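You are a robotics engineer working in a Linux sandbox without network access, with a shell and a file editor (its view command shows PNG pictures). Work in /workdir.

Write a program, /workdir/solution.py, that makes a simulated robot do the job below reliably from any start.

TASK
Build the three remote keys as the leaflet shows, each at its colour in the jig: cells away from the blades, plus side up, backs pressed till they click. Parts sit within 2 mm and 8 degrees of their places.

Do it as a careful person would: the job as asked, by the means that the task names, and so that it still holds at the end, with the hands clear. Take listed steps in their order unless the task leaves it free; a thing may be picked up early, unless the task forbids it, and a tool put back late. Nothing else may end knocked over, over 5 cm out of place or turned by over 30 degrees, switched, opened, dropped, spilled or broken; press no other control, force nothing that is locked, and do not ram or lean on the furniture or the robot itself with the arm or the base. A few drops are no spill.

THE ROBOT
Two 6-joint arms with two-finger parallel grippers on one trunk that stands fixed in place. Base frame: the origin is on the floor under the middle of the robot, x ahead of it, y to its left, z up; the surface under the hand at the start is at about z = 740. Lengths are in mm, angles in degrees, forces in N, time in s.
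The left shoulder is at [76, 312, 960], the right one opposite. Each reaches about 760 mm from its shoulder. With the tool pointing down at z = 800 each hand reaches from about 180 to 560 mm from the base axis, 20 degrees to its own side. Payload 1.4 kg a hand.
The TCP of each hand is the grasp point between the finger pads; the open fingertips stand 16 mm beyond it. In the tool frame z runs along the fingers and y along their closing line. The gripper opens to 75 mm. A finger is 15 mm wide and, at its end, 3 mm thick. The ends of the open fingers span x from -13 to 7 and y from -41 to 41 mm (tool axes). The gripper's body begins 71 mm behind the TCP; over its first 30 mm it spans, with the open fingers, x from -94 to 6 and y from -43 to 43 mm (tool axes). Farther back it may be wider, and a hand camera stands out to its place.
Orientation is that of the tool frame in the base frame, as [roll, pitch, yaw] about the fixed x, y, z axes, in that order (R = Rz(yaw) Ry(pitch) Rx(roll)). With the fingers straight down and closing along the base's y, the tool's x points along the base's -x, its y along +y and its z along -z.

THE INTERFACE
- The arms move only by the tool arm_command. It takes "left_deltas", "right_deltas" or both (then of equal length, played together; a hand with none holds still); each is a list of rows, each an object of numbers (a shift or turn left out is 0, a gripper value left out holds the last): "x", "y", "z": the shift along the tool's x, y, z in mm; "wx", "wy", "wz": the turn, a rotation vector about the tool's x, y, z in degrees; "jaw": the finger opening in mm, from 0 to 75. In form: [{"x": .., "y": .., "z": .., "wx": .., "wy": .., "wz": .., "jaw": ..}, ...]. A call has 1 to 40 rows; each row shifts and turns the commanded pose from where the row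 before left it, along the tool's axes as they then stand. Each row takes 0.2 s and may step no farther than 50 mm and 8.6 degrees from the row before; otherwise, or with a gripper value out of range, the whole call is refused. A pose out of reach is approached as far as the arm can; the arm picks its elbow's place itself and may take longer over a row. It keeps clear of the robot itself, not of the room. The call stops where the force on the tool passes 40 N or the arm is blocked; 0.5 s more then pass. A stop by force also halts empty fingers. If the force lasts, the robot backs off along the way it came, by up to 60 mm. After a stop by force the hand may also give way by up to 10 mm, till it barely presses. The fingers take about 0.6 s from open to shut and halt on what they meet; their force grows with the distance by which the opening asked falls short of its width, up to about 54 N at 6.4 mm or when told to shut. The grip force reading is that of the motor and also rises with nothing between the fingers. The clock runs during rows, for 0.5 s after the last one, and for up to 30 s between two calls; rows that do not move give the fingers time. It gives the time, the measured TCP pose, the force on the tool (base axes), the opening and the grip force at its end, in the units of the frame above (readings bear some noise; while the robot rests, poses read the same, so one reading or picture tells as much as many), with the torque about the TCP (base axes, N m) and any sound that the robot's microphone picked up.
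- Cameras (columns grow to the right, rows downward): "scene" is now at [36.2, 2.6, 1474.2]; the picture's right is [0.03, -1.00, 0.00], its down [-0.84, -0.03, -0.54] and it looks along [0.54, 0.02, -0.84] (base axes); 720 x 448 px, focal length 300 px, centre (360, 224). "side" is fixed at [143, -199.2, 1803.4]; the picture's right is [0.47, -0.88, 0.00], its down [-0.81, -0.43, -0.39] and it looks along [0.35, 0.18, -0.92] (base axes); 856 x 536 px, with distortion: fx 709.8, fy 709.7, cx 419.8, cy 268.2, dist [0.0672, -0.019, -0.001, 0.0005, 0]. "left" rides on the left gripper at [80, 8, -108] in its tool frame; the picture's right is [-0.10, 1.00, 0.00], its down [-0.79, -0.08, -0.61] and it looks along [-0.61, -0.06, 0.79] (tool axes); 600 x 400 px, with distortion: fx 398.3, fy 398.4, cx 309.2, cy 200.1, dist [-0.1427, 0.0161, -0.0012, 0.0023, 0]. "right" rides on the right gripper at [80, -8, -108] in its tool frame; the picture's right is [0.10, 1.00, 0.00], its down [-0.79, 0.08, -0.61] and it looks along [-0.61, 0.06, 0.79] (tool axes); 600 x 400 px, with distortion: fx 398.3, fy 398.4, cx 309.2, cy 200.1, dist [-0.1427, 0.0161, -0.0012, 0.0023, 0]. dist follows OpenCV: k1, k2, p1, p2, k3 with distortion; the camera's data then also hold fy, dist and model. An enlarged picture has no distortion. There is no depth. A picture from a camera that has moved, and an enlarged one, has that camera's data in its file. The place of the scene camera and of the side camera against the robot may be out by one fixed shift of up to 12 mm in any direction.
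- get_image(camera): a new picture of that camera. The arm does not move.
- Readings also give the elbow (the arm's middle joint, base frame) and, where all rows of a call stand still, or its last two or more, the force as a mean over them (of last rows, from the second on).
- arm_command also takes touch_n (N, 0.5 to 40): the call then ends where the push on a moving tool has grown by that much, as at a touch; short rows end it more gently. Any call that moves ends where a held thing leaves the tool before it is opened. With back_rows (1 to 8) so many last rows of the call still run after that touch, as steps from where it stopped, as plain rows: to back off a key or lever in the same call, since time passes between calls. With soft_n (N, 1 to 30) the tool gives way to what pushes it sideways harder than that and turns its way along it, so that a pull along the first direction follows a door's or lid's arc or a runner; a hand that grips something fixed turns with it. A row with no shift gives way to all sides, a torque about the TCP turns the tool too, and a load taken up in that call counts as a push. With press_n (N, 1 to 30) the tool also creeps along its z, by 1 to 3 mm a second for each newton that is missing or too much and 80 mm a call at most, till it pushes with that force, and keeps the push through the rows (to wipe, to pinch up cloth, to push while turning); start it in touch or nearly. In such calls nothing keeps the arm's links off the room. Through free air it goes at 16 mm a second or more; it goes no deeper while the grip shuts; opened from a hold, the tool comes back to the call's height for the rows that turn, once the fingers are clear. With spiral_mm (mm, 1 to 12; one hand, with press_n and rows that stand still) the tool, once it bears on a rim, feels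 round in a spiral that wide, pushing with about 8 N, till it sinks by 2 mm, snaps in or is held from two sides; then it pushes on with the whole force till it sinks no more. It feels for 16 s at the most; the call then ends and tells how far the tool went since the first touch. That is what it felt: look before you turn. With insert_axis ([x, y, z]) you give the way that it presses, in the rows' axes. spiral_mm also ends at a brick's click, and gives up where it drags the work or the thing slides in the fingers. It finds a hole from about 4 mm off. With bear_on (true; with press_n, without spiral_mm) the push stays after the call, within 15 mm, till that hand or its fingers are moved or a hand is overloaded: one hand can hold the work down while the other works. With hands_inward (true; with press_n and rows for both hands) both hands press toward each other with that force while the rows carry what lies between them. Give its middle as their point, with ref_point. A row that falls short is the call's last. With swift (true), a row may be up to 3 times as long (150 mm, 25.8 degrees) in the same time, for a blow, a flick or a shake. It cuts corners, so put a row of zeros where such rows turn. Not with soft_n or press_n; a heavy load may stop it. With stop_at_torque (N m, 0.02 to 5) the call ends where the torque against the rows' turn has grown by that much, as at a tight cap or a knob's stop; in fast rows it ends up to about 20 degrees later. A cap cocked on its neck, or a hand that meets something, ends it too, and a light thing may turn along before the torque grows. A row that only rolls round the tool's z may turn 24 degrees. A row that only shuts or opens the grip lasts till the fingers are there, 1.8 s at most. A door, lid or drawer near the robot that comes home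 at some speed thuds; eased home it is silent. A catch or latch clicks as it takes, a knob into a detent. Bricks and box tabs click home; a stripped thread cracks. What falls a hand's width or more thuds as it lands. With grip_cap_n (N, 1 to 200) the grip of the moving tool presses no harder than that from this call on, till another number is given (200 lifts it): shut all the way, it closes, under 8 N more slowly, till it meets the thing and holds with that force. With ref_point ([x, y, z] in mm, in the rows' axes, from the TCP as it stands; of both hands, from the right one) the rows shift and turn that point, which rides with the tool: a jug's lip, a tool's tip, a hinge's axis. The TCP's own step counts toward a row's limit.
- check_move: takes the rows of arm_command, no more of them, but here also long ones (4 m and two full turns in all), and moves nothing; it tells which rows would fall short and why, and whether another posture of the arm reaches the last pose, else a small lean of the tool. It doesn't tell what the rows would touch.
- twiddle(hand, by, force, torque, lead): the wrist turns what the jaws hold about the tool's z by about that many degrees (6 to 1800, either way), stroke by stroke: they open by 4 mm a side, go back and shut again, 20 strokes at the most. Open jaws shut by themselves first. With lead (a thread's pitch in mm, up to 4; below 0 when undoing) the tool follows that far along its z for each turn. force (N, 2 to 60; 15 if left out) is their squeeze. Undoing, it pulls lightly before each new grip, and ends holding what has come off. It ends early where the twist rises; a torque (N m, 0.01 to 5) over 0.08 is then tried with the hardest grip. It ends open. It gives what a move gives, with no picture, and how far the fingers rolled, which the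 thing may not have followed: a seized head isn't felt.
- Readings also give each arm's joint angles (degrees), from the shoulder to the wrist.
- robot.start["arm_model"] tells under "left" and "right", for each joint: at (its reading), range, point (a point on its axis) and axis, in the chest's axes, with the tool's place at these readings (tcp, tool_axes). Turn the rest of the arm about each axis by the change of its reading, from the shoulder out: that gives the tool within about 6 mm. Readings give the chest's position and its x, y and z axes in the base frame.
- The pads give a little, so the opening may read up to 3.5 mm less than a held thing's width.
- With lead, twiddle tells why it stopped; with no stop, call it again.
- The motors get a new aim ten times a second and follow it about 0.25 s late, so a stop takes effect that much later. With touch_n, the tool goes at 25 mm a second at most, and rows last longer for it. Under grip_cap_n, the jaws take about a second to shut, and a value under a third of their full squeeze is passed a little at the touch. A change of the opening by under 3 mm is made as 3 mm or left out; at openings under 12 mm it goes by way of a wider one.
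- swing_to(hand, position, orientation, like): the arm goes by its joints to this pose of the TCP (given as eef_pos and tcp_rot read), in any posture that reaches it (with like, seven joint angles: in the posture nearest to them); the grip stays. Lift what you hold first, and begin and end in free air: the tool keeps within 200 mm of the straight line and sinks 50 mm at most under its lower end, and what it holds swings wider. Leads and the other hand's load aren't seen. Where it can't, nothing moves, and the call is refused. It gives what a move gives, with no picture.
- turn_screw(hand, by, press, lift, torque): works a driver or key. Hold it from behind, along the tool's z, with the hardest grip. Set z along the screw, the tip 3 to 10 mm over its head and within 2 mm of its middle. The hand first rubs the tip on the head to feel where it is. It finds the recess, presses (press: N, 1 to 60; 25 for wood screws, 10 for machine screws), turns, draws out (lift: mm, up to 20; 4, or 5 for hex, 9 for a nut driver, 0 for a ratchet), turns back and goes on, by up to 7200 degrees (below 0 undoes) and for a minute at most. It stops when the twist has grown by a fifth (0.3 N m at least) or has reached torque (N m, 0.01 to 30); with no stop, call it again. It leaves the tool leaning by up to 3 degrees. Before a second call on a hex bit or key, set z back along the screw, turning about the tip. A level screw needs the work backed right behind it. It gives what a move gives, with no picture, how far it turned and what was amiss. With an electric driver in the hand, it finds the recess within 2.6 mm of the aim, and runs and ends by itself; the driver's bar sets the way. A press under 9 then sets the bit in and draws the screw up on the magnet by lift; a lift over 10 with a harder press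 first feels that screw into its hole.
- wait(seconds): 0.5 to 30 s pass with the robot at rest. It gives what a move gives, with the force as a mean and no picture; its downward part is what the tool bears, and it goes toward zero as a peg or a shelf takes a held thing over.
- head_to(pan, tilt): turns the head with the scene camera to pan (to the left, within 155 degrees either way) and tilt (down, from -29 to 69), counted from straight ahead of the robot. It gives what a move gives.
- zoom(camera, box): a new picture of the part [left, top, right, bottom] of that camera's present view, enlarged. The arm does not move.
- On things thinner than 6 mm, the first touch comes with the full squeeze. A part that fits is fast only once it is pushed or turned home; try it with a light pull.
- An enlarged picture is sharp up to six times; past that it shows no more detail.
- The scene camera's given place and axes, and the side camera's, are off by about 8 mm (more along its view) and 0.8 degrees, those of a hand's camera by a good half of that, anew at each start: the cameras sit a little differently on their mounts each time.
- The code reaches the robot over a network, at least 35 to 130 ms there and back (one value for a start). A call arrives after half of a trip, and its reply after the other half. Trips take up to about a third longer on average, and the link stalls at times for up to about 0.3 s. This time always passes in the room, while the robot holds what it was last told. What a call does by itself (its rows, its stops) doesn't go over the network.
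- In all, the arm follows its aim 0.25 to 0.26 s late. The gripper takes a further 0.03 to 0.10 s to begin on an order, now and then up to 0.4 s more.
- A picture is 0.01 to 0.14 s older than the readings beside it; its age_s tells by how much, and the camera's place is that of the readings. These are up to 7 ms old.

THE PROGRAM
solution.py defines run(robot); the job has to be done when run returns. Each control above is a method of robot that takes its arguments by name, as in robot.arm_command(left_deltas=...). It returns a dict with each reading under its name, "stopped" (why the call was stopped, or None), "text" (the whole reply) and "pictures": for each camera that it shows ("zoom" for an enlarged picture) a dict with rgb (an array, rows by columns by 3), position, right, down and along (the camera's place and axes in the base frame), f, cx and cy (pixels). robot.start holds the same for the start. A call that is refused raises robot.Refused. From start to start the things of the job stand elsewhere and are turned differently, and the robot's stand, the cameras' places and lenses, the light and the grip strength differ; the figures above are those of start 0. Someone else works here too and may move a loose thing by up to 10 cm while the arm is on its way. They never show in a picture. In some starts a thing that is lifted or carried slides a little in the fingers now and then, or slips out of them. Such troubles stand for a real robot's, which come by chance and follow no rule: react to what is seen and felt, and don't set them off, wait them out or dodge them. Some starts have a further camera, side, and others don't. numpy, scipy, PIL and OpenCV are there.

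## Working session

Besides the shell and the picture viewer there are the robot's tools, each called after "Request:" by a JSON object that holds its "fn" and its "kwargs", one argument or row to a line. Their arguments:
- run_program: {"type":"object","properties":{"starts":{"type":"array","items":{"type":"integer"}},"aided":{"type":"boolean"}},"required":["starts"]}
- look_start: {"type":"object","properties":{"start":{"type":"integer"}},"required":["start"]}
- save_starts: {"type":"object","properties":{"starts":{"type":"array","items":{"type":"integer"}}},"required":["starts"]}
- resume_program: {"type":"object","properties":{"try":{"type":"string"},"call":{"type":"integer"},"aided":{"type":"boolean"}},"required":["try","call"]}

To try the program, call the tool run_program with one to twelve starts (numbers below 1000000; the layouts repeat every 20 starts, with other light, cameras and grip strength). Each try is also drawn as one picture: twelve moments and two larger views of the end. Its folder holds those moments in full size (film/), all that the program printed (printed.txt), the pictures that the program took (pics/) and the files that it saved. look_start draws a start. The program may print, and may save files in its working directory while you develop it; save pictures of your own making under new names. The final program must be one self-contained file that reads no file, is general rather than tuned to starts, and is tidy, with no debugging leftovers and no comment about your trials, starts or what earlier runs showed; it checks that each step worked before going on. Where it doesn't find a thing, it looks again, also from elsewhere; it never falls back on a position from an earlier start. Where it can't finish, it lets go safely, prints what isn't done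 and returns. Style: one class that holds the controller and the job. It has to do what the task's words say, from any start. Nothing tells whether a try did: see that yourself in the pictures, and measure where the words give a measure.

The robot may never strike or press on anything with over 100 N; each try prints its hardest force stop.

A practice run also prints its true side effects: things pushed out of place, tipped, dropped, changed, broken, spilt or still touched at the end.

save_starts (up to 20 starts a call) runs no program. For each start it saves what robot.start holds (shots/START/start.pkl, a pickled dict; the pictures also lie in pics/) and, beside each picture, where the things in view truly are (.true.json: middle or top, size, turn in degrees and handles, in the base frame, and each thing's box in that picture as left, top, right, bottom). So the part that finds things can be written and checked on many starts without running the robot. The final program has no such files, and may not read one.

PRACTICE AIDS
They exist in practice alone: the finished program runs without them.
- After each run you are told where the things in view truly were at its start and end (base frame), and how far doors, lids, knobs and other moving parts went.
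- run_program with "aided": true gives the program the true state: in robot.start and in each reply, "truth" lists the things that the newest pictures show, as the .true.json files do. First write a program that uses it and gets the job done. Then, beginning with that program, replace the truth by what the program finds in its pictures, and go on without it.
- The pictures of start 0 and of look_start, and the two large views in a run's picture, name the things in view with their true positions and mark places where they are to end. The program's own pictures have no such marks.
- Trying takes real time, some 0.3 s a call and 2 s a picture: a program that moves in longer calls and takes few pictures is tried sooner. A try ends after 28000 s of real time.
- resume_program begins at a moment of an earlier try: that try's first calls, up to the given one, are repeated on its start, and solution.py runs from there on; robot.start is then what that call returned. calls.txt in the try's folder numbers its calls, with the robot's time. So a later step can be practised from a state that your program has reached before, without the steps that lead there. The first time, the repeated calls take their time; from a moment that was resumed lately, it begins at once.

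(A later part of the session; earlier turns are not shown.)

```bash
cd /workdir; cat src/h_job.py
```

```text
    # ------------------------------------------------------------ handling the parts

    def pick(self, part, seat):
        """Picks the part up. Returns the arm, and the turn by which it can go straight to its seat."""
        if slope(part.pose) > 25:
            self.inspect(part)
        for _ in range(4):
            _, arm, grasp, turn = self.plan(part, seat)
            if arm is None:
                self.inspect(part)
                self.drag(part)
                continue
            self.travel(arm, above(frame(z=5) @ part.pose @ grasp.pose), max(grasp.opening, 45))
            before = part.pose
            self.look(arm, part)
            if norm(offset(before, part.pose)) < 12:
                break
        else:
            raise Trouble(f"a {part.kind} can't be gripped where it lies")
        self.glide(arm, [frame(z=15) @ part.pose @ grasp.pose], 10, grasp.opening)
        self.look(arm, part)
        side = min((grasp.opening - grasp.width) / 4, 1.2)
        self.servo(arm, frame(z=8) @ part.pose @ grasp.pose, [1.5, 1.5, 2, 2, 2, 2])
        self.look(arm, part)
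        if norm(offset(before, part.pose)) > 20:
            raise Trouble(f"a {part.kind} has moved")
        for slack in (1, 1.3, 1.6):
            if not self.servo(arm, part.pose @ grasp.pose, slack * np.array([side, side, 0.6, 1.2, 2, 2]), calls=12):
                break
            self.look(arm, part)
        tool, arm.width = self.tool(arm), grasp.width
        self.set_jaw(arm, grasp.width - (5.5 if part.kind == "board" else 3.5))
        if not self.holds(arm):
            part.spread = FREE
            self.set_jaw(arm, grasp.opening + 3)
            raise Trouble(f"the fingers have missed a {part.kind}")
        middle = inv(tool) @ part.pose @ [GRIPS[part.kind][0], 0, 0, 1]
        arm.part, arm.hold = part, frame(y=-middle[1]) @ inv(tool) @ part.pose
        self.rise(arm)
        self.look(arm)
        return arm, turn

    def bring(self, arm, colour, place, tolerance, rounds, calls):
        """Moves the held part to that place against its seat, till a new picture finds it there."""
        for i in range(rounds):
            goal = self.seat_of(arm.part.kind, colour) @ place @ inv(arm.hold)
            if not self.servo(arm, goal, (1 + 0.15 * i) * np.array(tolerance), arm.hold[:, 3], calls):
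                break
            self.look(arm, colour=colour)

    def tuck_in(self, arm, colour, turn):
        """Dips one corner of the held part into its seat, and draws it against the walls there."""
        m, shallow = MIRROR[arm.hand], arm.part.kind == "back"
        lean = 0.9 if shallow else 1.3
        slant = frame(roll=2 * lean * m, pitch=-lean) @ frame(yaw=turn)
        self.bring(arm, colour, frame(0.9, 0.9 * m, MOUTH + 3.5) @ slant, [0.8, 0.8, 1.5, 1, 0.7, 0.6], 4, 12)
        self.bring(arm, colour, frame(0.9, 0.9 * m, MOUTH) @ slant, [1.5, 1.5, 1.3, 2, 2, 2], 1, 3)
        seat, point = self.seat_of(arm.part.kind, colour), arm.hold[:, 3]
        corner, place = seat @ frame(-1.8, -1.8 * m, 1.2), inv(seat) @ self.tool(arm) @ point
        for pull in np.arange(0.5, 3, 0.4):
            self.push(arm, seat[:3, :3] @ [-pull, -m * pull, -3], point, corner @ slant @ inv(arm.hold))
            before, place = place, inv(seat) @ self.tool(arm) @ point
            short, still = max(place[0], m * place[1]), norm(place - before) < 0.4
            if (still and pull > 1.5 and short < 0) if shallow else place[2] < 2 and (still or short < -0.5):
                break
        self.log("tucked %.1f" % pull, fm(place[:3]))  #D
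        if shallow:
            self.push(arm, seat[:3, :3] @ [-1, -m, -5], point, corner @ frame(yaw=turn) @ inv(arm.hold))

    def press(self, arm, point, limit):
        """Presses a back down, harder and harder till it clicks."""
        for force in range(8, limit + 1, 3):
            if self.clicked:
                break
            self.push(arm, [0, 0, -force], point)
        self.log("pressed", force - 3 * self.clicked, fm(self.reading[arm.hand + "_ft_force"]))  #D

    def snap_on(self, arm, colour, turn):
        """Sets the held back on its shell and presses it home, anew if there is no click."""
        self.clicked = False
        for limit in (23, 26, 29, 32):
            self.tuck_in(arm, colour, turn)
            self.set_jaw(arm, arm.width - 8)
            self.press(arm, arm.hold[:, 3], limit)
            self.push(arm, [0, 0, -2], arm.hold[:, 3])
            self.look(arm)
            if self.clicked:
                return
            self.glide(arm, [frame(z=25) @ self.tool(arm)], 6)
            self.check_seat(arm, colour)
        raise Trouble(f"the {colour} back doesn't click")

    def let_go(self, arm, gap):
        part, arm.part = arm.part, None
        part.pose, part.spread = self.tool(arm) @ arm.hold, FREE
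        self.set_jaw(arm, arm.width + gap)
        if self.reading[arm.hand + "_opening"] < arm.width + 0.3:
            self.set_jaw(arm, arm.width + gap + 3)
        self.rise(arm)

    def set_down(self, arm, seat):
        """Lays the held part flat on a free place in front of the jig, to be gripped anew."""
        part, options = arm.part, []
        taken = [other.last if other.pose is None else top_of(other) for other in self.parts if other is not part]
        for y in np.arange(-150, 151, 50):
            spot = (self.jig.pose @ [-160 if part.kind == "shell" else -135, y - self.jig.pose[1, 3], 0, 1])[:2]
            if all(norm(spot - place[:2]) > 95 for place in taken if place is not None):
                for turn in range(-180, 180, 15):
                    wrong = {"cell": 0, "back": 90 - abs(abs(turn) - 90)}.get(part.kind, abs(turn))
                    flat = frame(*spot, TABLE, yaw=heading(seat) + turn) @ inv(arm.hold)
                    for lean in (0, -12, 12, -24, 24):
                        tool = flat @ frame(z=16, pitch=lean) @ frame(z=-16)
                        options.append((0.3 * wrong + 2 * abs(lean) + 0.1 * abs(y - 0.5 * seat[1, 3]), tool))
        best = np.inf, None
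        for cost, tool in sorted(options, key=lambda option: option[0]):
            cost += 0.5 * self.strain(arm, tool) if cost < best[0] else 0
            cost += self.crowding(frame(z=5) @ tool, arm.width, part) if cost < best[0] else 0
            best = min(best, (cost, tool), key=lambda option: option[0])
        if best[1] is None:
            raise Trouble("there is no place to set a part down")
        goal = best[1] @ arm.hold
        self.travel(arm, above(frame(z=10) @ best[1]))
        for height, tolerance in ((12, [4, 4, 3, 3, 3, 4]), (0, [4, 4, 0.8, 1.5, 1.5, 4])):
            self.look(arm)
            tool = goal @ inv(arm.hold)
            tips = np.array([(x, y * arm.width / 2, 16) for x in (-5.2, 5.2) for y in (-1, 1)])
            lowest = np.vstack([apply(goal, rim_of(part)), apply(tool, tips)])[:, 2].min()
            self.servo(arm, frame(z=TABLE + height - lowest) @ tool, tolerance, arm.hold[:, 3], 6)
        self.let_go(arm, 8)
        part.pose = frame(*part.pose[:2, 3], TABLE, yaw=heading(part.pose))
        self.inspect(part)

    def seat_of(self, kind, colour):
        """The pose that a part has in the finished key."""
        built = self.built[colour]
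        if kind == "shell":
            return self.nests[colour]
        if kind == "cell":
            return built["board"].pose @ frame(HOLDER_X, 0, BOARD_TOP)
        return built["shell"].pose @ frame(z=SHELL_FLOOR if kind == "board" else SHELL_RIM - BACK_LIP)

    def fetch(self, part, colour):
        """Gets the part into a hand that can take it to its seat, and takes it above that."""
        for _ in range(4):
            seat = self.seat_of(part.kind, colour)
            arm, turn = self.pick(part, seat)
            if turn is not None:
                self.travel(arm, above(frame(z=10) @ seat @ frame(yaw=turn) @ inv(arm.hold), CARRY_HEIGHT + 5))
                return arm, turn
            self.set_down(arm, seat)
        raise Trouble(f"no grasp takes a {part.kind} to its place")

    def check_seat(self, arm, colour):
        """Makes sure that what the held part goes into is still there."""
        view = self.look(arm, colour=colour)
        base = self.built[colour].get("board" if arm.part.kind == "cell" else "shell")
        if base and is_gone(view, base, view.others):
            self.lose(base)
            raise Trouble(f"the {base.kind} of the {colour} key has left its place")

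    def insert(self, arm, colour, turn):
        """Puts the held part into its seat and lets it go."""
        part = arm.part
        self.check_seat(arm, colour)
        self.glide(arm, [self.seat_of(part.kind, colour) @ frame(z=MOUTH + 10, yaw=turn) @ inv(arm.hold)], 10)
        self.look(arm, colour=colour)
        if part.kind == "cell":
            self.bring(arm, colour, frame(z=MOUTH + 2.9, yaw=turn), [0.35, 0.35, 1.3, 4, 4, 10], 5, 10)
        elif part.kind == "back":
            self.snap_on(arm, colour, turn)
        else:
            self.tuck_in(arm, colour, turn)
            self.push(arm, [0, 0, -0.5], arm.hold[:, 3])
        self.let_go(arm, RELEASE_GAPS[part.kind])

    def misfit(self, part, colour):
        """Shift and turn of a part against its seat."""
        step = inv(self.seat_of(part.kind, colour)) @ part.pose
        period = {"cell": 0.001, "back": 180}.get(part.kind, 360)
        return np.r_[step[:3, 3], (heading(step) + period / 2) % period - period / 2]

    def at_seat(self, part, colour):
        return np.all(abs(self.misfit(part, colour)) < [6, 6, 6, 6])

    def view_from(self, arm, place, turn=0.0):
        """Takes the open hand to where its camera looks down on a place, turned aside by that angle."""
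        poses = [above(pointing_down(*place[:2], JIG_TOP, bearing(arm.hand, place), tilt) @ frame(yaw=-turn)
                       @ frame(back), CARRY_HEIGHT + 5 + 0.6 * tilt * abs(np.sin(np.radians(turn))))
                 for tilt in range(0, 50, 8) for back in (10, 45)]
        pose = min(poses, key=lambda pose: self.strain(arm, pose))
        if self.strain(arm, pose) < np.inf:
            self.travel(arm, pose, 75)

    def inspect(self, part):
        """Looks at a loose part from near by; at a steep one from the side that its face is turned to."""
        arm = self.nearest_arm(top_of(part))
        x, y, _, _ = frame(yaw=-bearing(arm.hand, top_of(part))) @ part.pose[:, 2]
        self.view_from(arm, top_of(part), np.clip(np.degrees(np.arctan2(-y, 0.3 - x)), -75, 75))
        self.look(arm, part)

    def seated(self, arm, part, colour, lean):
        """Looks for a part at its seat, and tells whether it lies in it, leaning no more than that."""
        self.view_from(arm, self.seat_of(part.kind, colour)[:3, 3])
        part.spread = FREE
        view = self.look(arm, colour=colour)
        seat, others = self.seat_of(part.kind, colour), [other for other in view.others if other is not part]
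        flat, free = SimpleNamespace(**vars(part)), SimpleNamespace(**vars(part))
        draws = self.rng.normal(size=(4000, 6))
        share = match(view, flat, others, seat @ twist(draws[:300] * SEATED), SEATED, 2, 2)
        free_share = match(view, free, others, seat @ frame(z=1.5) @ twist(draws * ASKEW), ASKEW, 2, 4)
        self.log("SEATED?", part.kind, fm([*self.misfit(free, colour), slope(free.pose)]), "flat", fm(self.misfit(flat, colour)[[0, 1, 3]]), "%.2f %.2f" % (share, free_share))  #D
        level = share > free_share - 0.02 or (slope(free.pose) < lean and share > free_share - 0.35)
        if level and share > GOOD_MATCH and np.all(abs(self.misfit(flat, colour)) < [LEEWAY[part.kind]] * 3 + [3]):
            part.pose, part.spread = flat.pose, FLAT
            return True
        if free_share > GOOD_MATCH:
            part.pose, part.spread = free.pose, SEEN
        else:
            self.look(arm, part)
        return False

    def touch_pose(self, arm, spot):
        """The easiest pose in which the lowest edge of the shut fingers rests on a spot."""
        return min((pointing_down(*spot[:3], bearing(arm.hand, spot), tilt) @ frame(-5.2, 0, -TIP[2])
                    for tilt in range(8, 49, 4)), key=lambda pose: self.strain(arm, pose))

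    def touch(self, arm, spot):
        """Sets the shut fingers lightly on a spot, and returns their point of touch."""
        tool = self.touch_pose(arm, spot)
        point = inv(tool) @ spot
        self.travel(arm, above(frame(z=10) @ tool), 0)
        self.glide(arm, [frame(z=14) @ tool], 10)
        self.look(arm)
        self.servo(arm, frame(z=3) @ tool, [1.2, 1.2, 1.2, 3, 3, 5], point, 12)
        self.push(arm, [0, 0, -1], point, tool)
        self.push(arm, [0, 0, -4], point)
        return point

    def rub(self, arm, point, way):
        """Draws the touching fingers that way, pulling harder while they stick."""
        along, start, pull = way / norm(way), self.tool(arm), 1.0
        gone = 0
        while gone < norm(way) and pull < 5:
            goal = frame(*along * (gone + np.clip((norm(way) - gone) / 3, 1, 6))) @ start
            self.push(arm, pull * along - [0, 0, 4], point, goal)
            before, gone = gone, ((self.tool(arm) - start) @ point)[:3] @ along
            pull += 0.4 * (gone < before + 1)

    def drag(self, part):
        """Slides a part that can't be gripped where it lies toward a place where it can."""
        pose, rim, options = part.pose, rim_of(part, 2.5), []
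        others = [thing for thing in self.things() if thing is not part]
        overlap = max(max(depth_inside(other, apply(pose, rim)).max() for other in others), 0)
        for angle in range(0, 360, 45):
            for distance in (12, 25, 38, 50):
                way = (frame(yaw=angle) @ frame(distance))[:3, 3]
                part.pose = frame(*way) @ pose
                if any(depth_inside(other, apply(part.pose, rim)).max() > overlap + 0.5 for other in others):
                    break
                options.append((min(self.plan(part, None)[0], 500 + part.pose[0, 3]) + 0.3 * distance, way))
        part.pose = pose
        way = min(options, key=lambda option: option[0], default=(0, np.array([-10, 0, 0])))[1]
        ahead = np.clip(way @ pose[:3, 0], -20, 20) * (part.kind == "back")
        spot = pose @ frame(ahead) @ [*part.shape.touch, 1]
        arm = self.nearest_arm(spot)
        self.rub(arm, self.touch(arm, spot), way)
        self.push(arm, [0, 0, 0])
        self.lose(part)
        part.last = part.last + way
        if not self.search(part, False):
            raise Trouble(f"a {part.kind} was lost in dragging")

    def nudge(self, arm, part, colour, astray, force):
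        """Rubs a part that has stuck on the rim of its seat toward that seat, and presses it down."""
        gap = (self.seat_of(part.kind, colour) - part.pose)[:2, 3]
        way = np.r_[gap + 10 * part.pose[:2, 2], 0] + 1e-6
        point = self.touch(arm, part.pose @ [*part.shape.touch, 1])
        if astray:
            self.rub(arm, point, way / norm(way) * (norm(gap) + (1 if part.kind == "cell" else 4)))
        self.push(arm, [0, 0, -force], point)
        if colour in self.closed:
            self.press(arm, point, 26)
        self.log("rubbed", fm((inv(self.seat_of(part.kind, colour)) @ self.tool(arm) @ point)[:3]))  #D
        self.push(arm, [0, 0, 0])

    def nearest_arm(self, place):
        return self.arms["left" if place[1] > 0 else "right"]

    def prepare(self):
        self.note(self.robot.head_to(pan=0, tilt=57))
        self.survey()
        for arm in self.arms.values():
            self.calibrate(arm)

    def loose_parts(self):
        placed = [id(part) for key in self.built.values() for part in key.values()]
        return [part for part in self.parts if id(part) not in placed]

    def choose(self, kind, colour):
        """The loose part for this seat that is there already, or easiest to take there."""
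        fitting = [part for part in self.loose_parts()
                   if part.kind == kind and (kind in ("board", "cell") or part.tint == colour)]
        for part in fitting:
            if part.pose is None:
                self.search(part, all(other.pose is None for other in fitting))
        known, seat = [part for part in fitting if part.pose is not None], self.seat_of(kind, colour)
        if not known:
            self.phantoms = []
            raise Trouble(f"a {kind} is nowhere to be seen")
        return min(known, key=lambda part: 0 if self.at_seat(part, colour) else self.plan(part, seat)[0])

    def search(self, part, everywhere):
        """Looks for a part from near by with the hands' cameras: where it is likely, then all over the work top."""
        likely = self.fixtures[1 if part.kind in ("shell", "cell") else 2].pose @ [60, 0, 0, 1]
        likely = likely[:2] if part.last is None else part.last[:2]
        places = [(fixture.pose @ [x, 0, 0, 1])[:2] for x in (60, -60, 160) for fixture in self.fixtures if everywhere]
        places.sort(key=lambda place: norm(place - likely))
        for place, turn in [(likely, turn) for turn in (0, 50, -50)] + [(place, 0) for place in places]:
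            arm = self.nearest_arm(place)
            self.view_from(arm, place, turn + self.rng.uniform(-15, 15))
            view = self.look(arm)
            if self.find(view, part, view.others):
                return True
        return False

    def clear_way(self, part, colour):
        """Moves other loose parts off the part's seat, and from where the fingers go beside it."""
        points = np.vstack([part.shape.edges[:, :3], np.array(outline(50, 56, 0, 3, "white"))[:, :3]])
        points = np.vstack([apply(self.seat_of(part.kind, colour) @ frame(z=z), points) for z in (0, 3, 6)])
        for other in self.loose_parts():
            if other is not part and other.pose is not None and depth_inside(other, points).max() > -2.5:
                arm, _ = self.pick(other, None)
                self.set_down(arm, self.jig.pose @ frame(y=-400 * MIRROR[arm.hand]))

    def settle(self, arm, part, colour):
        """Works on a part at its seat till it is seen to lie in it. A cell is pressed in any case."""
        small = part.kind == "cell"
        for nudges in range(5):
            lean = 4.5 + 0.7 * nudges if small else 90 if colour in self.closed else 1.5
            sits = self.seated(arm, part, colour, lean)
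            if sits and (nudges or not small):
                self.built[colour][part.kind] = part
                return True
            if nudges == 4 or not self.at_seat(part, colour):
                return False
            self.nudge(arm, part, colour, not sits, 11 + 4 * nudges if small else 6)

    def fit_part(self, kind, colour):
        """Puts a part of this kind into the key. Once the back has clicked, the key counts as one shell."""
        part = self.choose(kind, colour)
        if kind != "back" and self.at_seat(part, colour) and self.settle(self.nearest_arm(top_of(part)), part, colour):
            return
        self.clear_way(part, colour)
        arm, turn = self.fetch(part, colour)
        self.insert(arm, colour, turn)
        if kind == "back":
            if not self.clicked:
                raise Trouble(f"the {colour} back has come off again")
            key, self.built[colour] = self.built[colour], {}
            self.parts = [other for other in self.parts if id(other) not in map(id, (key["board"], key["cell"], part))]
            self.closed.add(colour)
            part = key["shell"]
            part.shape = key_shape(colour)
        if not self.settle(arm, part, colour):
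            raise Trouble(f"the {part.kind} of the {colour} key doesn't go home")

    def recover(self):
        """Gets the hands empty after a step went wrong, and looks where everything is."""
        for arm in self.arms.values():
            if arm.part and not self.holds(arm):
                self.lose(arm.part)
                arm.part.last[2] = JIG_TOP + SHELL_RIM
                arm.part = None
            if arm.part:
                self.set_down(arm, self.jig.pose)
        self.survey()

    def withdraw(self, arm):
        """Lays down what the hand still holds, right where it is, and takes the hand clear."""
        if arm.part:
            x, y, z = arm.part.pose[:3, 3]
            self.attempt(self.glide, arm, [frame(z=self.ground(x, y) + 3 - z) @ self.tool(arm)], 3)
            self.let_go(arm, 8)
        self.park(arm)

    def open_steps(self):
        return [(kind, colour) for kind in ORDER for colour in COLOURS
                if kind not in self.built[colour] and (kind == "shell" or colour not in self.closed)]

    def attempt(self, action, *arguments):
        """Runs an action, and tells whether it went through."""
        try:
            action(*arguments)
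        except (Trouble, self.robot.Refused) as trouble:
            print(f"{action.__name__}: {trouble}")
            return False
        return True

    def build(self):
        failures, given_up = dict.fromkeys(self.open_steps(), 0), set()
        ready = any(self.attempt(self.prepare) for _ in range(3))
        while ready and (steps := [step for step in self.open_steps() if step[1] not in given_up]):
            if not self.attempt(self.fit_part, *steps[0]):
                failures[steps[0]] += 1
                if failures[steps[0]] == PATIENCE:
                    given_up.add(steps[0][1])
                ready = any(self.attempt(self.recover) for _ in range(PATIENCE))
            elif steps[0][0] not in dict(self.open_steps()):
                self.attempt(self.survey)
        for arm in self.arms.values():
            self.attempt(self.withdraw, arm)
        for kind, colour in self.open_steps():
            print(f"not done: the {kind} of the {colour} key")
```

```bash
cd /workdir; for f in dev/mk.py dev/m1.py dev/m2.py dev/m3.py dev/dbg.py dev/ed.py dev/sm dev/lg dev/rl.py dev/ov2.py dev/hv.py dev/zz.py dev/ph.py; do echo "=== $f"; cat $f; done; ls runs | tail -30
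```

```text
=== dev/mk.py
# usage: mk.py MAIN [RUN CALL]  -> builds solution.py with the debugging harness (and a saved state)
import sys,glob,pickle,base64,zlib
s=''.join(open(f).read() for f in sorted(glob.glob('/workdir/src/[a-y]_*.py')))+open('/workdir/dev/dbg.py').read()+open(f'/workdir/dev/{sys.argv[1]}.py').read()
if len(sys.argv)>2:
    d=pickle.load(open(glob.glob(f'/workdir/runs/{sys.argv[2]}*/dbg.pkl')[0],'rb'))
    n=int(sys.argv[3]);d=d['states'][n] if n in d['states'] else d['looks'][n]['state']
    s+=f'\nN0={sys.argv[-1]}\nimport base64,zlib\nSTATE=zlib.decompress(base64.b64decode({base64.b64encode(zlib.compress(d))!r}))\n'
compile(s,'s','exec');open('/workdir/solution.py','w').write(s)
=== dev/m1.py
def main(k):
    k.build()
=== dev/m2.py
def main(k):
    k.restore(STATE);k.prepare=lambda:None;k.build()
=== dev/m3.py
# fault injection: drops parts in mid-carry
def main(k):
    rng=np.random.default_rng(int(sum(k.robot.start['left_eef_pos'])*10)+7);done={}
    real=k.robot.r.arm_command
    def arm_command(**a):
        for arm in k.arms.values():
            rows=a.get(arm.hand+'_deltas')
            if rows and arm.part and len(rows)>6 and forward(arm.hand,arm.aim)[2,3]>795 and done.get(k.ix(arm.part),0)<1 and rng.random()<.3:
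                done[k.ix(arm.part)]=1;i=int(rng.integers(len(rows)//2,len(rows)));rows[i]['jaw']=min(arm.width+4,75)
                k.log('INJECT',arm.part.kind,i,len(rows));rows+=[{},{},{'jaw':arm.jaw},{},{}]
        return real(**a)
    k.robot.r=SimpleNamespace(**{n:getattr(k.robot.r,n) for n in('get_image','zoom','swing_to','head_to')},arm_command=arm_command)
    k.build()
=== dev/dbg.py

import pickle,os,time,traceback
np.set_printoptions(precision=1,suppress=True,linewidth=200)
def p6(T): return np.r_[T[:3,3],Rotation.from_matrix(T[:3,:3]).as_euler('xyz',degrees=True)]
def fm(v): return '['+' '.join('%.1f'%x for x in v)+']'
def draw(im,view,things,others,sc=1):
    for t in things:
        e=seen_edges(view,t,others)
        if not len(e):continue
        u,n=project_edges(view,inv(view.camera)@t.pose,e);gp,s=edge_gaps(view,u,n,e,2)
        for a,b,k in zip((u+.5)*sc-.5,n,(abs(gp)<.8)&(s>3)):
            d=b[::-1]*[1,-1]*1.3;cv2.line(im,tuple(((a-d)*16).astype(int)),tuple(((a+d)*16).astype(int)),(0,255,255) if k else (255,0,255),1,cv2.LINE_AA,4)
class Spy:
    def __init__(s,r): s.r=r;s.start=r.start;s.Refused=r.Refused;s.n=globals().get('N0',0);s.pic=None;s.truth=None;s.calls=[];s.f=open('log.txt','w');s.depth=0
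    def log(s,*a): print(s.n,' '*s.depth,*a,file=s.f,flush=True)
    def __getattr__(s,name):
        def f(**k):
            s.n+=1;r=getattr(s.r,name)(**k)
            if r.get('pictures'): s.pic=list(r['pictures'].values())[0];s.truth=r.get('truth')
            if 'time' in r and 'left_eef_pos' in r: s.calls.append((s.n,{a:b for a,b in r.items() if a not in('pictures','truth')},{h:a.aim.copy() for h,a in s.k.arms.items()}))
            if r.get('stopped'): s.log('STOPPED',r['stopped'])
            for l in r['text'].split('\n'):
                if any(w in l.lower() for w in('sound','click','thud','heard')): s.log('SOUND',l,[a for a in r if 'left' not in a and 'right' not in a])
            return r
        return f
class Debug(KeyBuilder):
    def __init__(s,robot):
        super().__init__(Spy(robot));s.robot.k=s;s.log=s.robot.log;s.all=list(s.parts);s.looks={};s.states={};s.heads={}
    def state(s):
        return pickle.dumps(dict(gains=s.gains,head=s.head,fix=[f.pose for f in s.fixtures],nests=s.nests,parts=[(p.pose,[n for n in('FIXED','FLAT','FREE','LEANING','SEEN') if globals()[n] is p.spread]+[p.last]) for p in s.all],closed=s.closed,kept=[s.ix(p) for p in s.parts],
          built={c:{k:s.ix(p) for k,p in b.items()} for c,b in s.built.items()},arms={h:{**vars(a),'part':s.ix(a.part)} for h,a in s.arms.items()},reading={a:b for a,b in s.reading.items() if a not in('pictures','truth','text','arm_model')}))
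    def ix(s,p): return None if p is None else [q is p for q in s.all].index(True)
    def restore(s,b):
        s.all=list(s.parts);d=pickle.loads(b);s.gains=d.get('gains',s.gains);s.head=d['head'];s.nests=d['nests'];s.fixtures=[SimpleNamespace(shape=f,pose=p,spread=FIXED) for f,p in zip([jig_shape(list(s.nests)),tray_shape(LEFT_POSTS),tray_shape(RIGHT_POSTS)],d['fix'])];s.jig=s.fixtures[0]
        for p,(T,n) in zip(s.parts,d['parts']):p.pose=T;p.spread=globals()[n[0]];p.last=n[1] if len(n)>1 else None
        s.built={c:{k:s.parts[i] for k,i in b.items()} for c,b in d['built'].items()};s.reading=d['reading']
        for h,a in d['arms'].items(): vars(s.arms[h]).update(a);s.arms[h].part=None if a['part'] is None else s.parts[a['part']]
        s.closed=d.get('closed',set());s.parts=[s.all[i] for i in d.get('kept',range(12))]
        for c in s.closed:s.all[COLOURS.index(c)].shape=key_shape(c)
    def head_view(s,*a):
        v=super().head_view(*a);cv2.imwrite(f'h{s.robot.n:04d}.png',v.image[:,:,::-1].clip(0,255).round().astype(np.uint8))
        s.heads[s.robot.n]=dict(state=s.state() if s.nests else None,view={a:b for a,b in vars(v).items() if a not in('image','gradients')},truth=s.robot.truth);return v
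    def locate_hand(s,arm,picture):
        T=s.tool(arm);v=super().locate_hand(arm,picture);s.lv=v;v.jump=offset(T,s.tool(arm));return v
    def look(s,arm,part=None,colour=None):
        parts=[part] if part else [];ot=[]
        st=s.state();s.lv=None;s.held_view=None;n=s.robot.n+1
        try: return super().look(arm,part,colour)
        finally:
            p=s.robot.pic;v=s.lv;im=cv2.resize((255*(p['rgb'][:,:,::-1]/255.)**.7).astype(np.uint8),None,fx=1.5,fy=1.5,interpolation=cv2.INTER_CUBIC);o='look '+arm.hand[0]
            s.looks[n]=dict(state=st,hand=arm.hand,parts=[s.ix(q) for q in parts],colour=colour,cam={a:b for a,b in p.items() if a!='rgb'},q=s.joints(arm),tool=s.tool(arm),share=getattr(v,'share',None),truth=s.robot.truth)
            cv2.imwrite(f'r{n:04d}.png',p['rgb'][:,:,::-1])
            if v is not None:
                ot=s.things()+[s.gripper(arm,s.tool(arm))];draw(im,v,[t for t in s.things() if t is not arm.part],ot,1.5)
                o+=' cam %.2f/%d/%d'%getattr(v,'share',(0,0,0))+' jump %.1f %.1f'%(norm(v.jump[:3]),norm(v.jump[3:]))
            if s.held_view:
                hv,h,f=s.held_view;draw(im,hv,[h],f,1.5);o+=' held %.2f '%hv.share+fm(p6(frame(pitch=180)@h.pose))+(' at '+fm(p6(arm.part.pose)) if arm.part and arm.part.pose is not None else '')
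            for q in parts if v else []: o+=f' {q.kind} '+('LOST' if q.pose is None else '%.2f '%agreement(v,q,ot)[0]+fm(p6(q.pose))+('F' if q.spread is FLAT else ''))
            s.log(o);cv2.imwrite(f'o{n:04d}.jpg',im,[1,88])
    def servo(s,arm,goal,tolerance,point=TIP,*a,**k):
        n=super().servo(arm,goal,tolerance,point,*a,**k);T=s.tool(arm)
        s.log('servo',n,'left',fm(np.r_[((T-goal)@point)[:3],Rotation.from_matrix(T[:3,:3]@goal[:3,:3].T).as_rotvec(degrees=True)]),'F',fm(s.reading[arm.hand+'_ft_force']));return n
    def set_jaw(s,arm,o):
        super().set_jaw(arm,o);s.log('jaw %.1f'%o,s.reading[arm.hand+'_opening'],s.reading[arm.hand+'_gripper_force'])
    def plan(s,part,seat,*a):
        t=time.time();r=super().plan(part,seat,*a)
        if r[1]: T=part.pose@r[2].pose;s.log('plan %.0f'%r[0],r[1].hand,'turn',r[3],'tool',fm(p6(T@frame(pitch=180))),'w',r[2].width,'%.1fs'%(time.time()-t))
        return r
    def finish(s):
        pickle.dump(dict(heads=s.heads,looks=s.looks,states=s.states,calls=s.robot.calls),open('dbg.pkl','wb'))
def _wrap(name):
    def f(s,*a,**k):
        if s.nests: s.states.setdefault(s.robot.n,s.state())
        s.log(name.upper(),*[getattr(x,'hand',None) or (f'{x.kind}{s.ix(x)}' if hasattr(x,'kind') else x if isinstance(x,(str,int)) else '') for x in a]);s.robot.depth+=1
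        try: return getattr(KeyBuilder,name)(s,*a,**k)
        except Trouble as e: s.log('TROUBLE',name,e);raise
        finally:
            s.robot.depth-=1
            if s.nests: s.states[s.robot.n]=s.state()
    f.__name__=name;setattr(Debug,name,f)
for _n in('pick','set_down','insert','survey','calibrate','snap_on','tuck_in','nudge','fit_part','recover','let_go','turn_over','drag','search'):
    if hasattr(KeyBuilder,_n):_wrap(_n)
def run(robot):
    k=Debug(robot)
    try: main(k)
    except Exception: print(traceback.format_exc()[-700:]);k.log(traceback.format_exc())
    finally: k.finish()
=== dev/ed.py
import glob
def rep(a,b,n=1):
    hits=[f for f in sorted(glob.glob('/workdir/src/*.py')) if a in open(f).read()]
    assert sum(open(f).read().count(a) for f in hits)==n,(a[:60],hits)
    for f in hits:
        s=open(f).read();open(f,'w').write(s.replace(a,b))
def put(name,text):
    "replace a function or method"
    import re
    for f in sorted(glob.glob('/workdir/src/*.py')):
        s=open(f).read();m=re.search(r'^( *)def '+name+r'\(',s,re.M)
        if m:
            ind=len(m.group(1));e=re.search(r'\n\n+(?= {0,%d}\S)'%ind,s[m.start():]);end=m.start()+e.start() if e else len(s.rstrip('\n'))
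            open(f,'w').write(s[:m.start()]+text.strip('\n')+s[end:] if text.strip() else s[:m.start()].rstrip('\n')+s[end:]);return
    raise KeyError(name)
def add(f,text): 
    f=glob.glob(f'/workdir/src/{f}_*.py')[0];s=open(f).read();open(f,'w').write(s.rstrip('\n')+'\n\n'+text.strip('\n')+'\n\n')
=== dev/sm
#!/usr/bin/env python3
# compact story of runs: only what is unusual
import sys,re,glob
for r in [x for a in sys.argv[1:] for x in sorted(glob.glob(f'/workdir/runs/{a}' if 'start' in a else f'/workdir/runs/{a}_*'))]:
    o='== '+r.split('/')[-1]
    for l in open(r+'/log.txt'):
        w=l.split()
        if len(w)<2:continue
        if w[1]=='FIT_PART':o+=f' |{w[0]} {w[2][:2]}{w[3][0].upper()}'
        elif w[1]=='SEATED?':
            v=[float(x) for x in re.findall(r'-?\d+\.\d+',l)]
            if v[-2]<.75 or v[-2]<v[-1]-.06 or max(map(abs,v[5:7]))>1.15 or v[4]>3.5:o+=f' ({w[0]} sl{v[4]} xy{v[5]},{v[6]} {v[-2]}/{v[-1]})'
        elif w[1] in('SET_DOWN','NUDGE','SEARCH','DRAG','TURN_OVER','INJECT'):o+=' '+{'SET_DOWN':'SD','NUDGE':'N'}.get(w[1],w[1])
        elif w[1]=='pressed':o+=' P'+w[2]
        elif w[1]=='tucked' and float(w[2])>2.2:o+=f' T{w[0]}:'+''.join(w[2:3])+' '.join(w[3:])
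        elif w[1]=='SOUND' and 'snap' not in l:o+=f' {w[0]}:'+w[3]
        elif w[1]=='TROUBLE' and w[2] in('fit_part','recover'):o+=f' !{w[0]} '+re.sub('stopped in row.*held thing.*','SLIP',' '.join(w[3:]))[:70]
        elif 'Error' in l:o+=l
    print(o,'END',w[0])
=== dev/lg
#!/bin/bash
# lg RUN FROM TO [grep]
awk -v a=$2 -v b=$3 '$1+0>=a && $1+0<=b' /workdir/runs/$1*/log.txt | grep "${4:-.}" | sed 's/  */ /g; s/-0\.0 /0 /g; s/ 0\.0 / 0 /g' | cut -c1-170
=== dev/rl.py
# replay helpers: rebuild the state at a look of a run
from lib import *
exec(open('/workdir/dev/dbg.py').read().split('def _wrap')[0].replace("open('log.txt','w')","open('/dev/null','w')"))
np.set_printoptions(precision=2,suppress=True,linewidth=170)
_c={}
def rundir(r): return sorted(glob.glob(f'/workdir/runs/{r}*'),key=len)[0]
def dbg(r):
    if r not in _c:_c[r]=pickle.load(open(rundir(r)+'/dbg.pkl','rb'))
    return _c[r]
def at(r,n):
    L=dbg(r)['looks'][n];d=pickle.loads(L['state']);pic={**L['cam'],'rgb':cv2.imread(f'{rundir(r)}/r{n:04d}.png')[:,:,::-1]}
    k=KeyBuilder(NS(start=d['reading'],get_image=lambda camera:{'pictures':{camera:pic}}));Debug.restore(k,L['state'])
    return k,k.arms[L['hand']],pic,[k.all[i] for i in L['parts']]
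def topdown(view,pose,z,w,h,s=12):
    x,y=np.meshgrid(np.arange(-w,w,1/s),np.arange(h,-h,-1/s));return np.clip(sample(view,project(view,apply(inv(view.camera)@pose,np.stack([x,y,0*x+z],-1))))[:,:,::-1],0,255)
=== dev/ov2.py
# ov2.py cols mode RUN expr RUN expr ...
import sys,glob,cv2
from sheet import *
cols=int(sys.argv[1]);mode=sys.argv[2];ims=[];lab=[]
for r,e in zip(sys.argv[3::2],sys.argv[4::2]):
    r=sorted(glob.glob(f'/workdir/runs/{r}*'),key=len)[0];A=sorted(int(f[-8:-4]) for f in glob.glob(r+'/o[0-9]*.jpg'))
    def B(a,b): return [n for n in A if a<=n<=b]
    for n in eval(e):
        lab.append(n)
        if mode=='z': ims.append(gam(cv2.resize(cv2.imread(f'{r}/r{n:04d}.png')[50:250,205:405],None,fx=1.75,fy=1.75,interpolation=cv2.INTER_CUBIC)));continue
        im=cv2.imread(f'{r}/o{n:04d}.jpg');ims.append(im[30:390,230:690] if mode=='o' else im[70:370,300:620] if mode=='s' else cv2.resize(im,(600,400),interpolation=cv2.INTER_AREA))
sheet(ims,cols,'/workdir/view/a.png',1,lab)
=== dev/hv.py
# hv.py cols RUN:n:x,y ... : head pictures round a place, with the state after the survey
from rl import *
ims=[];lab=[]
for a in sys.argv[2:]:
    r,n,xy=a.split(':');n=int(n);D=dbg(r);n=min(D['heads'],key=lambda m:abs(m-n));H=D['heads'][n]
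    v=NS(**H['view'],image=cv2.imread(f'{rundir(r)}/h{n:04d}.png')[:,:,::-1].astype(np.float32),gradients={})
    k=KeyBuilder(NS(start=pickle.loads(H['state'])['reading']));Debug.restore(k,D['states'][n]);v.camera=k.head
    ims.append(around(v,NS(pose=frame(*eval(xy),752)),150,1.5,k.things()[3:],k.things()));lab.append(f'{r[4:]} {n}')
sheet(ims,int(sys.argv[1]),'/workdir/view/a.png',1,lab)
=== dev/zz.py
# zz.py cols radius kind colour RUN n n n ... : crops round a seat
from rl import *
cols,rad=int(sys.argv[1]),int(sys.argv[2]);ims=[];lab=[]
for a in sys.argv[3:]:
    r,kind,colour,ns=a.split(':')
    for n in map(int,ns.split(',')):
        k,arm,pic,P=at(r,n);v=make_view(pic,dbg(r)['looks'][n]['tool']@arm.mount,1)
        T=k.all[int(colour)].pose if colour.isdigit() else k.seat_of(kind,colour)
        u=project(v,apply(inv(v.camera)@T,np.array([[0,0,3.]])))[0]
        im=cv2.getRectSubPix(np.ascontiguousarray(pic['rgb'][:,:,::-1]),(2*rad,2*rad),tuple(map(float,u.round())))
        ims.append(gam(cv2.resize(im,(280,280),interpolation=cv2.INTER_CUBIC)));lab.append(n)
sheet(ims,cols,'/workdir/view/a.png',1,lab)
=== dev/ph.py
from t3 import *
for r in sys.argv[1:]:
    L=load('0[01][09]*start'+r);k=KeyBuilder(Stub(L));v=k.head_view();k.find_fixtures(v)
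    Q=[k.find(v,p,k.things()) for p in k.parts];o=f'{r} real min {min(Q[:9]):.2f} cells {np.array(Q[9:])} '
    for i in (0,1,2,3,6,7,8,9):
        e=NS(**vars(k.parts[i]));e.pose=None;q=k.find(v,e,k.things())
        if q: o+=f' {e.kind}{e.tint[0]} {q:.2f} {(inv(k.jig.pose)@e.pose)[:3,3].round()} s{slope(e.pose):.0f}'
    print(o,flush=True)
023_start15
023_start17
024_start17
025_start17
026_start1
026_start2
026_start9
027_start9
028_start10
028_start4
028_start5
028_start6
029_start0
029_start10
029_start23
029_start27
029_start31
029_start6
030_start10
031_start28
031_start32
031_start33
031_start34
031_start36
031_start38
031_start39
032_start41
032_start42
032_start45
032_start55
```

```bash
cd /workdir/dev; export OMP_NUM_THREADS=1; ./sm 032; ./lg 032_start42 575 700 | head -70; cat sheet.py lib.py t3.py; ls ../runs/032_start42 | grep -v '^[orh][0-9]'
```

```text
== 032_start41 |17 shR |53 shW INJECT !72 a shell has left the fingers |82 shW |113 shB SD INJECT !148 a shell has left the fingers |158 shB SD (218 sl0.9 xy-0.0,-0.3 0.78/0.89) |228 boR INJECT !243 a board has left the fingers |253 boR SEARCH (295 sl1.8 xy-0.4,-0.7 0.61/0.61) |295 boW SD INJECT !331 a board has left the fingers |341 boW !355 stopped in row 2 (right hand): the force on the tool passed its limit  SD |374 boW |408 boB (439 sl6.0 xy0.9,2.9 0.62/0.82) N (460 sl1.5 xy-0.4,-0.1 0.72/0.75) N |488 ceR INJECT !502 a cell has left the fingers |512 ceR N (553 sl3.8 xy-0.6,0.5 0.95/0.87) |553 ceW (653 sl6.4 xy0.7,-0.2 0.66/1.0) N |667 ceB SD INJECT !689 a cell has left the fingers |699 ceB SEARCH N |752 baR T809:2.9[-1.5 -2.0 1.1] P11 |819 baW T857:2.5[-2.0 -2.1 1.3] P11 (867 sl4.8 xy-0.3,-0.2 0.79/0.69) |867 baB INJECT !879 a back has left the fingers |889 baB P11 (934 sl10.0 xy-0.4,-0.2 0.79/0.87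) END 934
== 032_start42 |17 shR |53 shW INJECT !67 a shell has left the fingers |77 shW SEARCH !105 a shell is nowhere to be seen |115 shW SEARCH |152 shB SD |216 boR (244 sl1.2 xy-0.7,-0.2 0.7/0.76) |244 boW INJECT !258 a board has left the fingers |268 boW |303 boB |395 ceR INJECT !411 a cell has left the fingers |421 ceR (477 sl2.5 xy-0.1,1.2 0.93/0.87) N (489 sl2.8 xy-0.1,1.2 0.96/0.95) |489 ceW INJECT !505 a cell has left the fingers |515 ceW (545 sl3.6 xy0.5,0.2 0.94/1.0) N |559 ceB SD INJECT !578 a cell has left the fingers |588 ceB !592 a cell is not where it was |603 ceB !651 the fingers have missed a cell |662 ceB !666 a cell is not where it was |677 ceB SEARCH !681 a cell is not where it was |691 ceB SEARCH !702 a cell is not where it was |712 baR INJECT !735 a back has left the fingers |745 baR T779:2.5[-1.4 -0.9 1.0] P11 |789 baW INJECT !805 a back has left the fingers |815 baW !837 SLIP |847 baW !849 a back is not where it was |859 baW DRAG !861 a pose is out of reach |871 baW DRAG !873 a pose is out of reach |883 baW DRAG !885 a pose is out of reach END 885
== 032_start45 |17 shR |61 shW INJECT !78 a shell has left the fingers |88 shW |118 shB SD |185 boR INJECT !199 a board has left the fingers |209 boR |244 boW |277 boB INJECT !291 a board has left the fingers |301 boB |341 ceR N (405 sl4.9 xy-0.4,0.6 0.92/0.82) |405 ceW SD (472 sl4.6 xy0.8,1.1 0.89/1.0) N |486 ceB SD (552 sl0.8 xy1.5,0.7 0.98/1.0) N |576 baR INJECT !609 a back has left the fingers |619 baR SEARCH T666:2.9[-2.4 -1.8 1.2] P11 |676 baW INJECT !695 a back has left the fingers |705 baW T743:2.5[-1.7 -1.5 1.3] P14 (754 sl10.1 xy0.2,-0.5 0.79/0.8) |754 baB T789:2.5[-0.6 -2.2 0.7] P11 END 799
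== 032_start55 |17 shR INJECT !37 a shell has left the fingers |47 shR SEARCH DRAG SEARCH DRAG SEARCH DRAG SEARCH DRAG SEARCH !168 a shell can't be gripped where it lies |178 shR DRAG SEARCH DRAG SEARCH DRAG SEARCH DRAG SEARCH !283 a shell can't be gripped where it lies |293 shR DRAG SEARCH DRAG SEARCH DRAG SEARCH DRAG SEARCH !388 a shell can't be gripped where it lies |398 shR DRAG SEARCH DRAG SEARCH DRAG SEARCH DRAG SEARCH !486 a shell can't be gripped where it lies |496 shR DRAG SEARCH DRAG SEARCH DRAG SEARCH DRAG SEARCH !595 a shell can't be gripped where it lies |605 shW INJECT !616 a shell has left the fingers |626 shW |658 shB INJECT !677 a shell has left the fingers |687 shB SEARCH !716 a shell is nowhere to be seen |726 shB SEARCH !755 a shell is nowhere to be seen |765 shB SEARCH !794 a shell is nowhere to be seen |804 shB SEARCH !833 a shell is nowhere to be seen |843 shB SEARCH !872 a shell is nowhere to be seen |882 boW T964:2.9[-1.9 -0.2 12.6] (969 sl16.7 xy-1.8,2.6 0.23/0.81) N (999 sl18.3 xy-2.0,2.8 0.23/0.74) N (1026 sl17.4 xy-1.4,1.5 0.24/0.75) N (1042 sl16.9 xy-0.3,1.7 0.25/0.76) N (1067 sl15.3 xy-1.8,1.0 0.24/0.78) !1067 the board of the white key doesn't go home |1077 boW (1079 sl15.4 xy-2.4,-3.4 0.19/0.78) N (1096 sl15.1 xy-0.5,2.3 0.29/0.78) N (1111 sl14.9 xy-1.5,-2.6 0.2/0.85) N (1128 sl15.5 xy-1.4,-1.6 0.3/0.84) N (1142 sl15.7 xy-0.8,-3.5 0.28/0.8) !1205 SLIP |1215 shW SEARCH !1245 a shell is nowhere to be seen |1255 shW SEARCH !1285 a shell is nowhere to be seen |1295 shW SEARCH !1325 a shell is nowhere to be seen |1335 shW SEARCH !1365 a shell is nowhere to be seen |1375 shW SEARCH !1405 a shell is nowhere to be seen END 1405
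576 look l cam 0.74/477/1 jump 0.6 0.2 held 0.91 [3.8 0.1 -14.7 7.0 34.3 -167.9] at [580.2 156.7 797.6 0 45.2 107.6]
576 SET_DOWN left 
577 INJECT cell 9 17
578 look l
578 TROUBLE set_down a cell has left the fingers
578 TROUBLE fit_part a cell has left the fingers
578 RECOVER
578 SURVEY
588 FIT_PART cell blue
588 plan 111 left turn None tool [445.3 6.5 767.1 0.6 -1.4 0.9] w 20 1.0s
588 PICK cell11 
588 plan 111 left turn None tool [445.3 6.5 767.1 0.6 -1.4 0.9] w 20 1.1s
590 look l cam 0.82/899/1 jump 1.9 0.4 cell 0.83 [444.9 6.7 750.5 -2.3 2.8 -49.1]
592 look l cam 0.79/690/1 jump 2.4 0.4 cell LOST
592 TROUBLE pick a cell is not where it was
592 TROUBLE fit_part a cell is not where it was
592 RECOVER
592 SURVEY
603 FIT_PART cell blue
603 plan 118 left turn None tool [445.4 6.3 767.0 1.9 -1.8 24.4] w 20 0.9s
603 PICK cell11 
603 plan 118 left turn None tool [445.4 6.3 767.0 1.9 -1.8 24.4] w 20 0.9s
605 look l cam 0.82/916/1 jump 2.6 0.5 cell 0.76 [444.9 6.7 750.4 -2.4 2.9 -45.5]
607 look l cam 0.86/725/1 jump 2.1 0.4 cell 0.63 [445.1 6.9 750.6 -2.4 3.1 -45.5]
609 servo 2 left [1.3 -0.5 0.2 -0.1 -0.4 0.1] F [2.5 -1.5 0.7]
610 look l cam 0.84/675/1 jump 0.6 0.1 cell 0.42 [445.1 6.9 750.6 -2.4 3.1 -45.5]
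622 servo 12 left [1.3 -1.0 5.5 -0.1 -0.2 0.1] F [1.1 -0.1 8.8]
623 look l cam 0.85/634/1 jump 1.1 0.1 cell 0.48 [445.1 6.9 750.6 -2.4 3.1 -45.5]
635 servo 12 left [1.6 -0.4 6.0 0 -0.1 0.1] F [-3.0 6.0 8.7]
636 look l cam 0.83/649/1 jump 0.4 0 cell 0.44 [445.1 6.9 750.6 -2.4 3.1 -45.5]
648 servo 12 left [1.8 -0.5 6.2 0 -0.2 -0.0] F [2.3 1.8 11.2]
649 look l cam 0.84/649/1 jump 0.4 0.1 cell 0.48 [445.1 6.9 750.6 -2.4 3.1 -45.5]
650 jaw 16.5 16.4 0.0
651 jaw 32.0 32.0 0.1
651 TROUBLE pick the fingers have missed a cell
651 TROUBLE fit_part the fingers have missed a cell
651 RECOVER
651 SURVEY
662 FIT_PART cell blue
662 plan 117 left turn None tool [445.6 6.4 767.2 2.1 -1.7 24.4] w 20 1.0s
662 PICK cell11 
662 plan 117 left turn None tool [445.6 6.4 767.2 2.1 -1.7 24.4] w 20 0.8s
664 look l cam 0.83/853/1 jump 2.6 0.4 cell 0.79 [445.1 6.9 750.6 -2.4 3.1 -45.5]
666 look l cam 0.83/690/1 jump 1.1 0.3 cell LOST
666 TROUBLE pick a cell is not where it was
666 TROUBLE fit_part a cell is not where it was
666 RECOVER
666 SURVEY
677 FIT_PART cell blue
677 SEARCH cell11 True
679 look l cam 0.84/670/1 jump 1.7 0.2
679 plan 117 left turn None tool [446.6 5.4 766.3 0.7 0.6 35.2] w 20 0.8s
679 plan 117 left turn None tool [446.6 5.4 766.3 0.7 0.6 35.2] w 20 1.6s
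679 plan 117 left turn None tool [446.6 5.4 766.3 0.7 0.6 35.2] w 20 2.4s
679 PICK cell11 
679 plan 117 left turn None tool [446.6 5.4 766.3 0.7 0.6 35.2] w 20 0.8s
679 plan 117 left turn None tool [446.6 5.4 766.3 0.7 0.6 35.2] w 20 1.6s
679 plan 117 left turn None tool [446.6 5.4 766.3 0.7 0.6 35.2] w 20 2.4s
681 look l cam 0.88/894/1 jump 1.3 0.2 cell LOST
681 TROUBLE pick a cell is not where it was
681 TROUBLE fit_part a cell is not where it was
681 RECOVER
681 SURVEY
691 FIT_PART cell blue
691 SEARCH cell11 True
693 look l cam 0.85/656/1 jump 0.9 0.2
695 look l cam 0.83/917/1 jump 1.7 0.5
697 look l cam 0.84/857/1 jump 1.5 0.2
700 look r cam 0.84/746/1 jump 1.1 0.2
700 plan 22 right turn 270 tool [444.5 5.9 768.6 0 -5.0 100.2] w 20 1.3s
import pickle,sys,cv2,numpy as np,glob
def sheet(ims,cols,out,scale=1,labels=None):
    H=max(i.shape[0] for i in ims);W=max(i.shape[1] for i in ims);o=[]
    for k,i in enumerate(ims):
        c=np.zeros((H,W,3),np.uint8);c[:i.shape[0],:i.shape[1]]=i
        if scale!=1:c=cv2.resize(c,None,fx=scale,fy=scale,interpolation=cv2.INTER_AREA if scale<1 else cv2.INTER_CUBIC)
        if labels: cv2.putText(c,str(labels[k]),(4,16),0,0.5,(0,255,255),1)
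        o.append(c)
    while len(o)%cols:o.append(o[0]*0)
    cv2.imwrite(out,np.vstack([np.hstack(o[i:i+cols]) for i in range(0,len(o),cols)]))
def gam(im,g=0.7): return (255*(im/255.)**g).astype(np.uint8)
if __name__=='__main__':
    L=pickle.load(open(glob.glob(f'runs/{sys.argv[1]}*/log.pkl')[0],'rb'))
    idx=eval(sys.argv[2]);cols=int(sys.argv[3]);sc=float(sys.argv[4]) if len(sys.argv)>4 else 1
    sheet([gam(L[i]['rgb'][:,:,::-1]) for i in idx],cols,'view/a.png',sc,[f"{i} {L[i]['tag']}" for i in idx])
import sys,glob,pickle,time,json
sys.path.insert(0,'/workdir/dev')
from sheet import sheet,gam
_s=''.join(open(_f).read() for _f in sorted(glob.glob('/workdir/src/[a-y]_*.py')));open('/workdir/view/all.py','w').write(_s);exec(compile(_s,'/workdir/view/all.py','exec'))
np.set_printoptions(precision=2,suppress=True,linewidth=170)
NS=SimpleNamespace
def load(n,f='log.pkl'): return pickle.load(open(sorted(glob.glob(f'/workdir/runs/{n}*/{f}'),key=len)[0],'rb'))
def overlay(view,things,others=None,sc=1,box=None,g=.7):
    im=gam(np.clip(view.image[:,:,::-1],0,255),g);o=np.zeros(2)
    if box is not None:
        box=[int(max(b,0)) for b in box];im=im[box[1]:box[3],box[0]:box[2]];o=np.array(box[:2])
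    im=cv2.resize(im,None,fx=sc,fy=sc,interpolation=cv2.INTER_CUBIC)
    for t in things:
        e=seen_edges(view,t,things if others is None else others)
        if not len(e):continue
        u,n=project_edges(view,inv(view.camera)@t.pose,e);gp,s=edge_gaps(view,u,n,e,2)
        for a,b,k in zip((u-o+.5)*sc-.5,n,(abs(gp)<.8)&(s>3)):
            d=b[::-1]*[1,-1]*(1+sc*.7);cv2.line(im,tuple(((a-d)*16).astype(int)),tuple(((a+d)*16).astype(int)),(0,255,255) if k else (255,0,255),1,cv2.LINE_AA,4)
    return im
def around(view,t,r,sc,things=None,others=None):
    u=project(view,apply(inv(view.camera)@t.pose,np.array([[0,0,4.]])))[0];return overlay(view,[t] if things is None else things,others,sc,[u[0]-r,u[1]-r,u[0]+r,u[1]+r])
def p6(T): return np.r_[T[:3,3],Rotation.from_matrix(T[:3,:3]).as_euler('xyz',degrees=True)]
def fm(v): return '['+' '.join('%.1f'%x for x in v)+']'
from lib import *
class Stub:
    def __init__(s,L): s.L=L;s.i=0;s.start={**L[0]['read'],'pictures':{'scene':L[0]}}
    def zoom(s,**k): s.i+=1;return {'pictures':{'zoom':s.L[s.i]}}
    def get_image(s,**k): return s.start
NM={'shell':'key shell','board':'circuit board','cell':'coin cell','back':'key back'}
def mid(p): return (p.pose@[20*(p.kind=='shell'),0,p.shape.size[3]/2,1])[:3]
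if __name__=='__main__':
  for r in sys.argv[1:]:
    L=load('0[01][09]*start'+r);k=KeyBuilder(Stub(L));t0=time.time();v=k.head_view();ok=k.find_fixtures(v);t1=time.time()
    print(r,ok,np.array([agreement(v,f,[])[0] for f in k.fixtures]),p6(k.jig.pose)[[0,1,5]],[offset(k.jig.pose,f.pose)[[0,1,5]] for f in k.fixtures[1:]],list(k.nests))
    Q=[k.find(v,p,k.things()) for p in k.parts];P=[p for p in k.parts if p.pose is not None]
    A=np.array([mid(p) for p in P]);tr=L[0]['truth'];d0=np.mean([t['centre'] for t in tr if t['name']=='circuit board'],0)-A[3:6].mean(0)
    B=[min([t for t in tr if t['name']==NM[p.kind]],key=lambda t:norm(t['centre']-a-d0)) for p,a in zip(P,A)];C=np.array([b['centre'] for b in B])
    M=cv2.estimateAffinePartial2D(A[:,:2].copy(),C[:,:2].copy(),ransacReprojThreshold=2)[0];E=np.c_[A[:,:2]@M[:,:2].T+M[:,2],A[:,2]]-C
    print('  t %.1f %.1f'%(t1-t0,time.time()-t1),'q',np.array(Q),'shift',d0[:2],'scale %.4f'%np.hypot(*M[:,0]))
    for p,e,b in zip(P,E,B):
        if norm(e)>1.3 or abs(slope(p.pose)-b['tilt'])>2: print('    ',p.kind,p.tint,e,'%.0f'%slope(p.pose),b['tilt'],p.spread is FLAT)
    k.robot=None;pickle.dump({n:getattr(k,n) for n in('fixtures','parts','head','jig','nests')},open(f'/workdir/view/world{r}.pkl','wb'))
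  cv2.imwrite('/workdir/view/a.png',overlay(v,k.things(),box=[600,100,2500,720]))
calls.txt
dbg.pkl
film
film.png
log.txt
pics
printed.txt
solution.py
```

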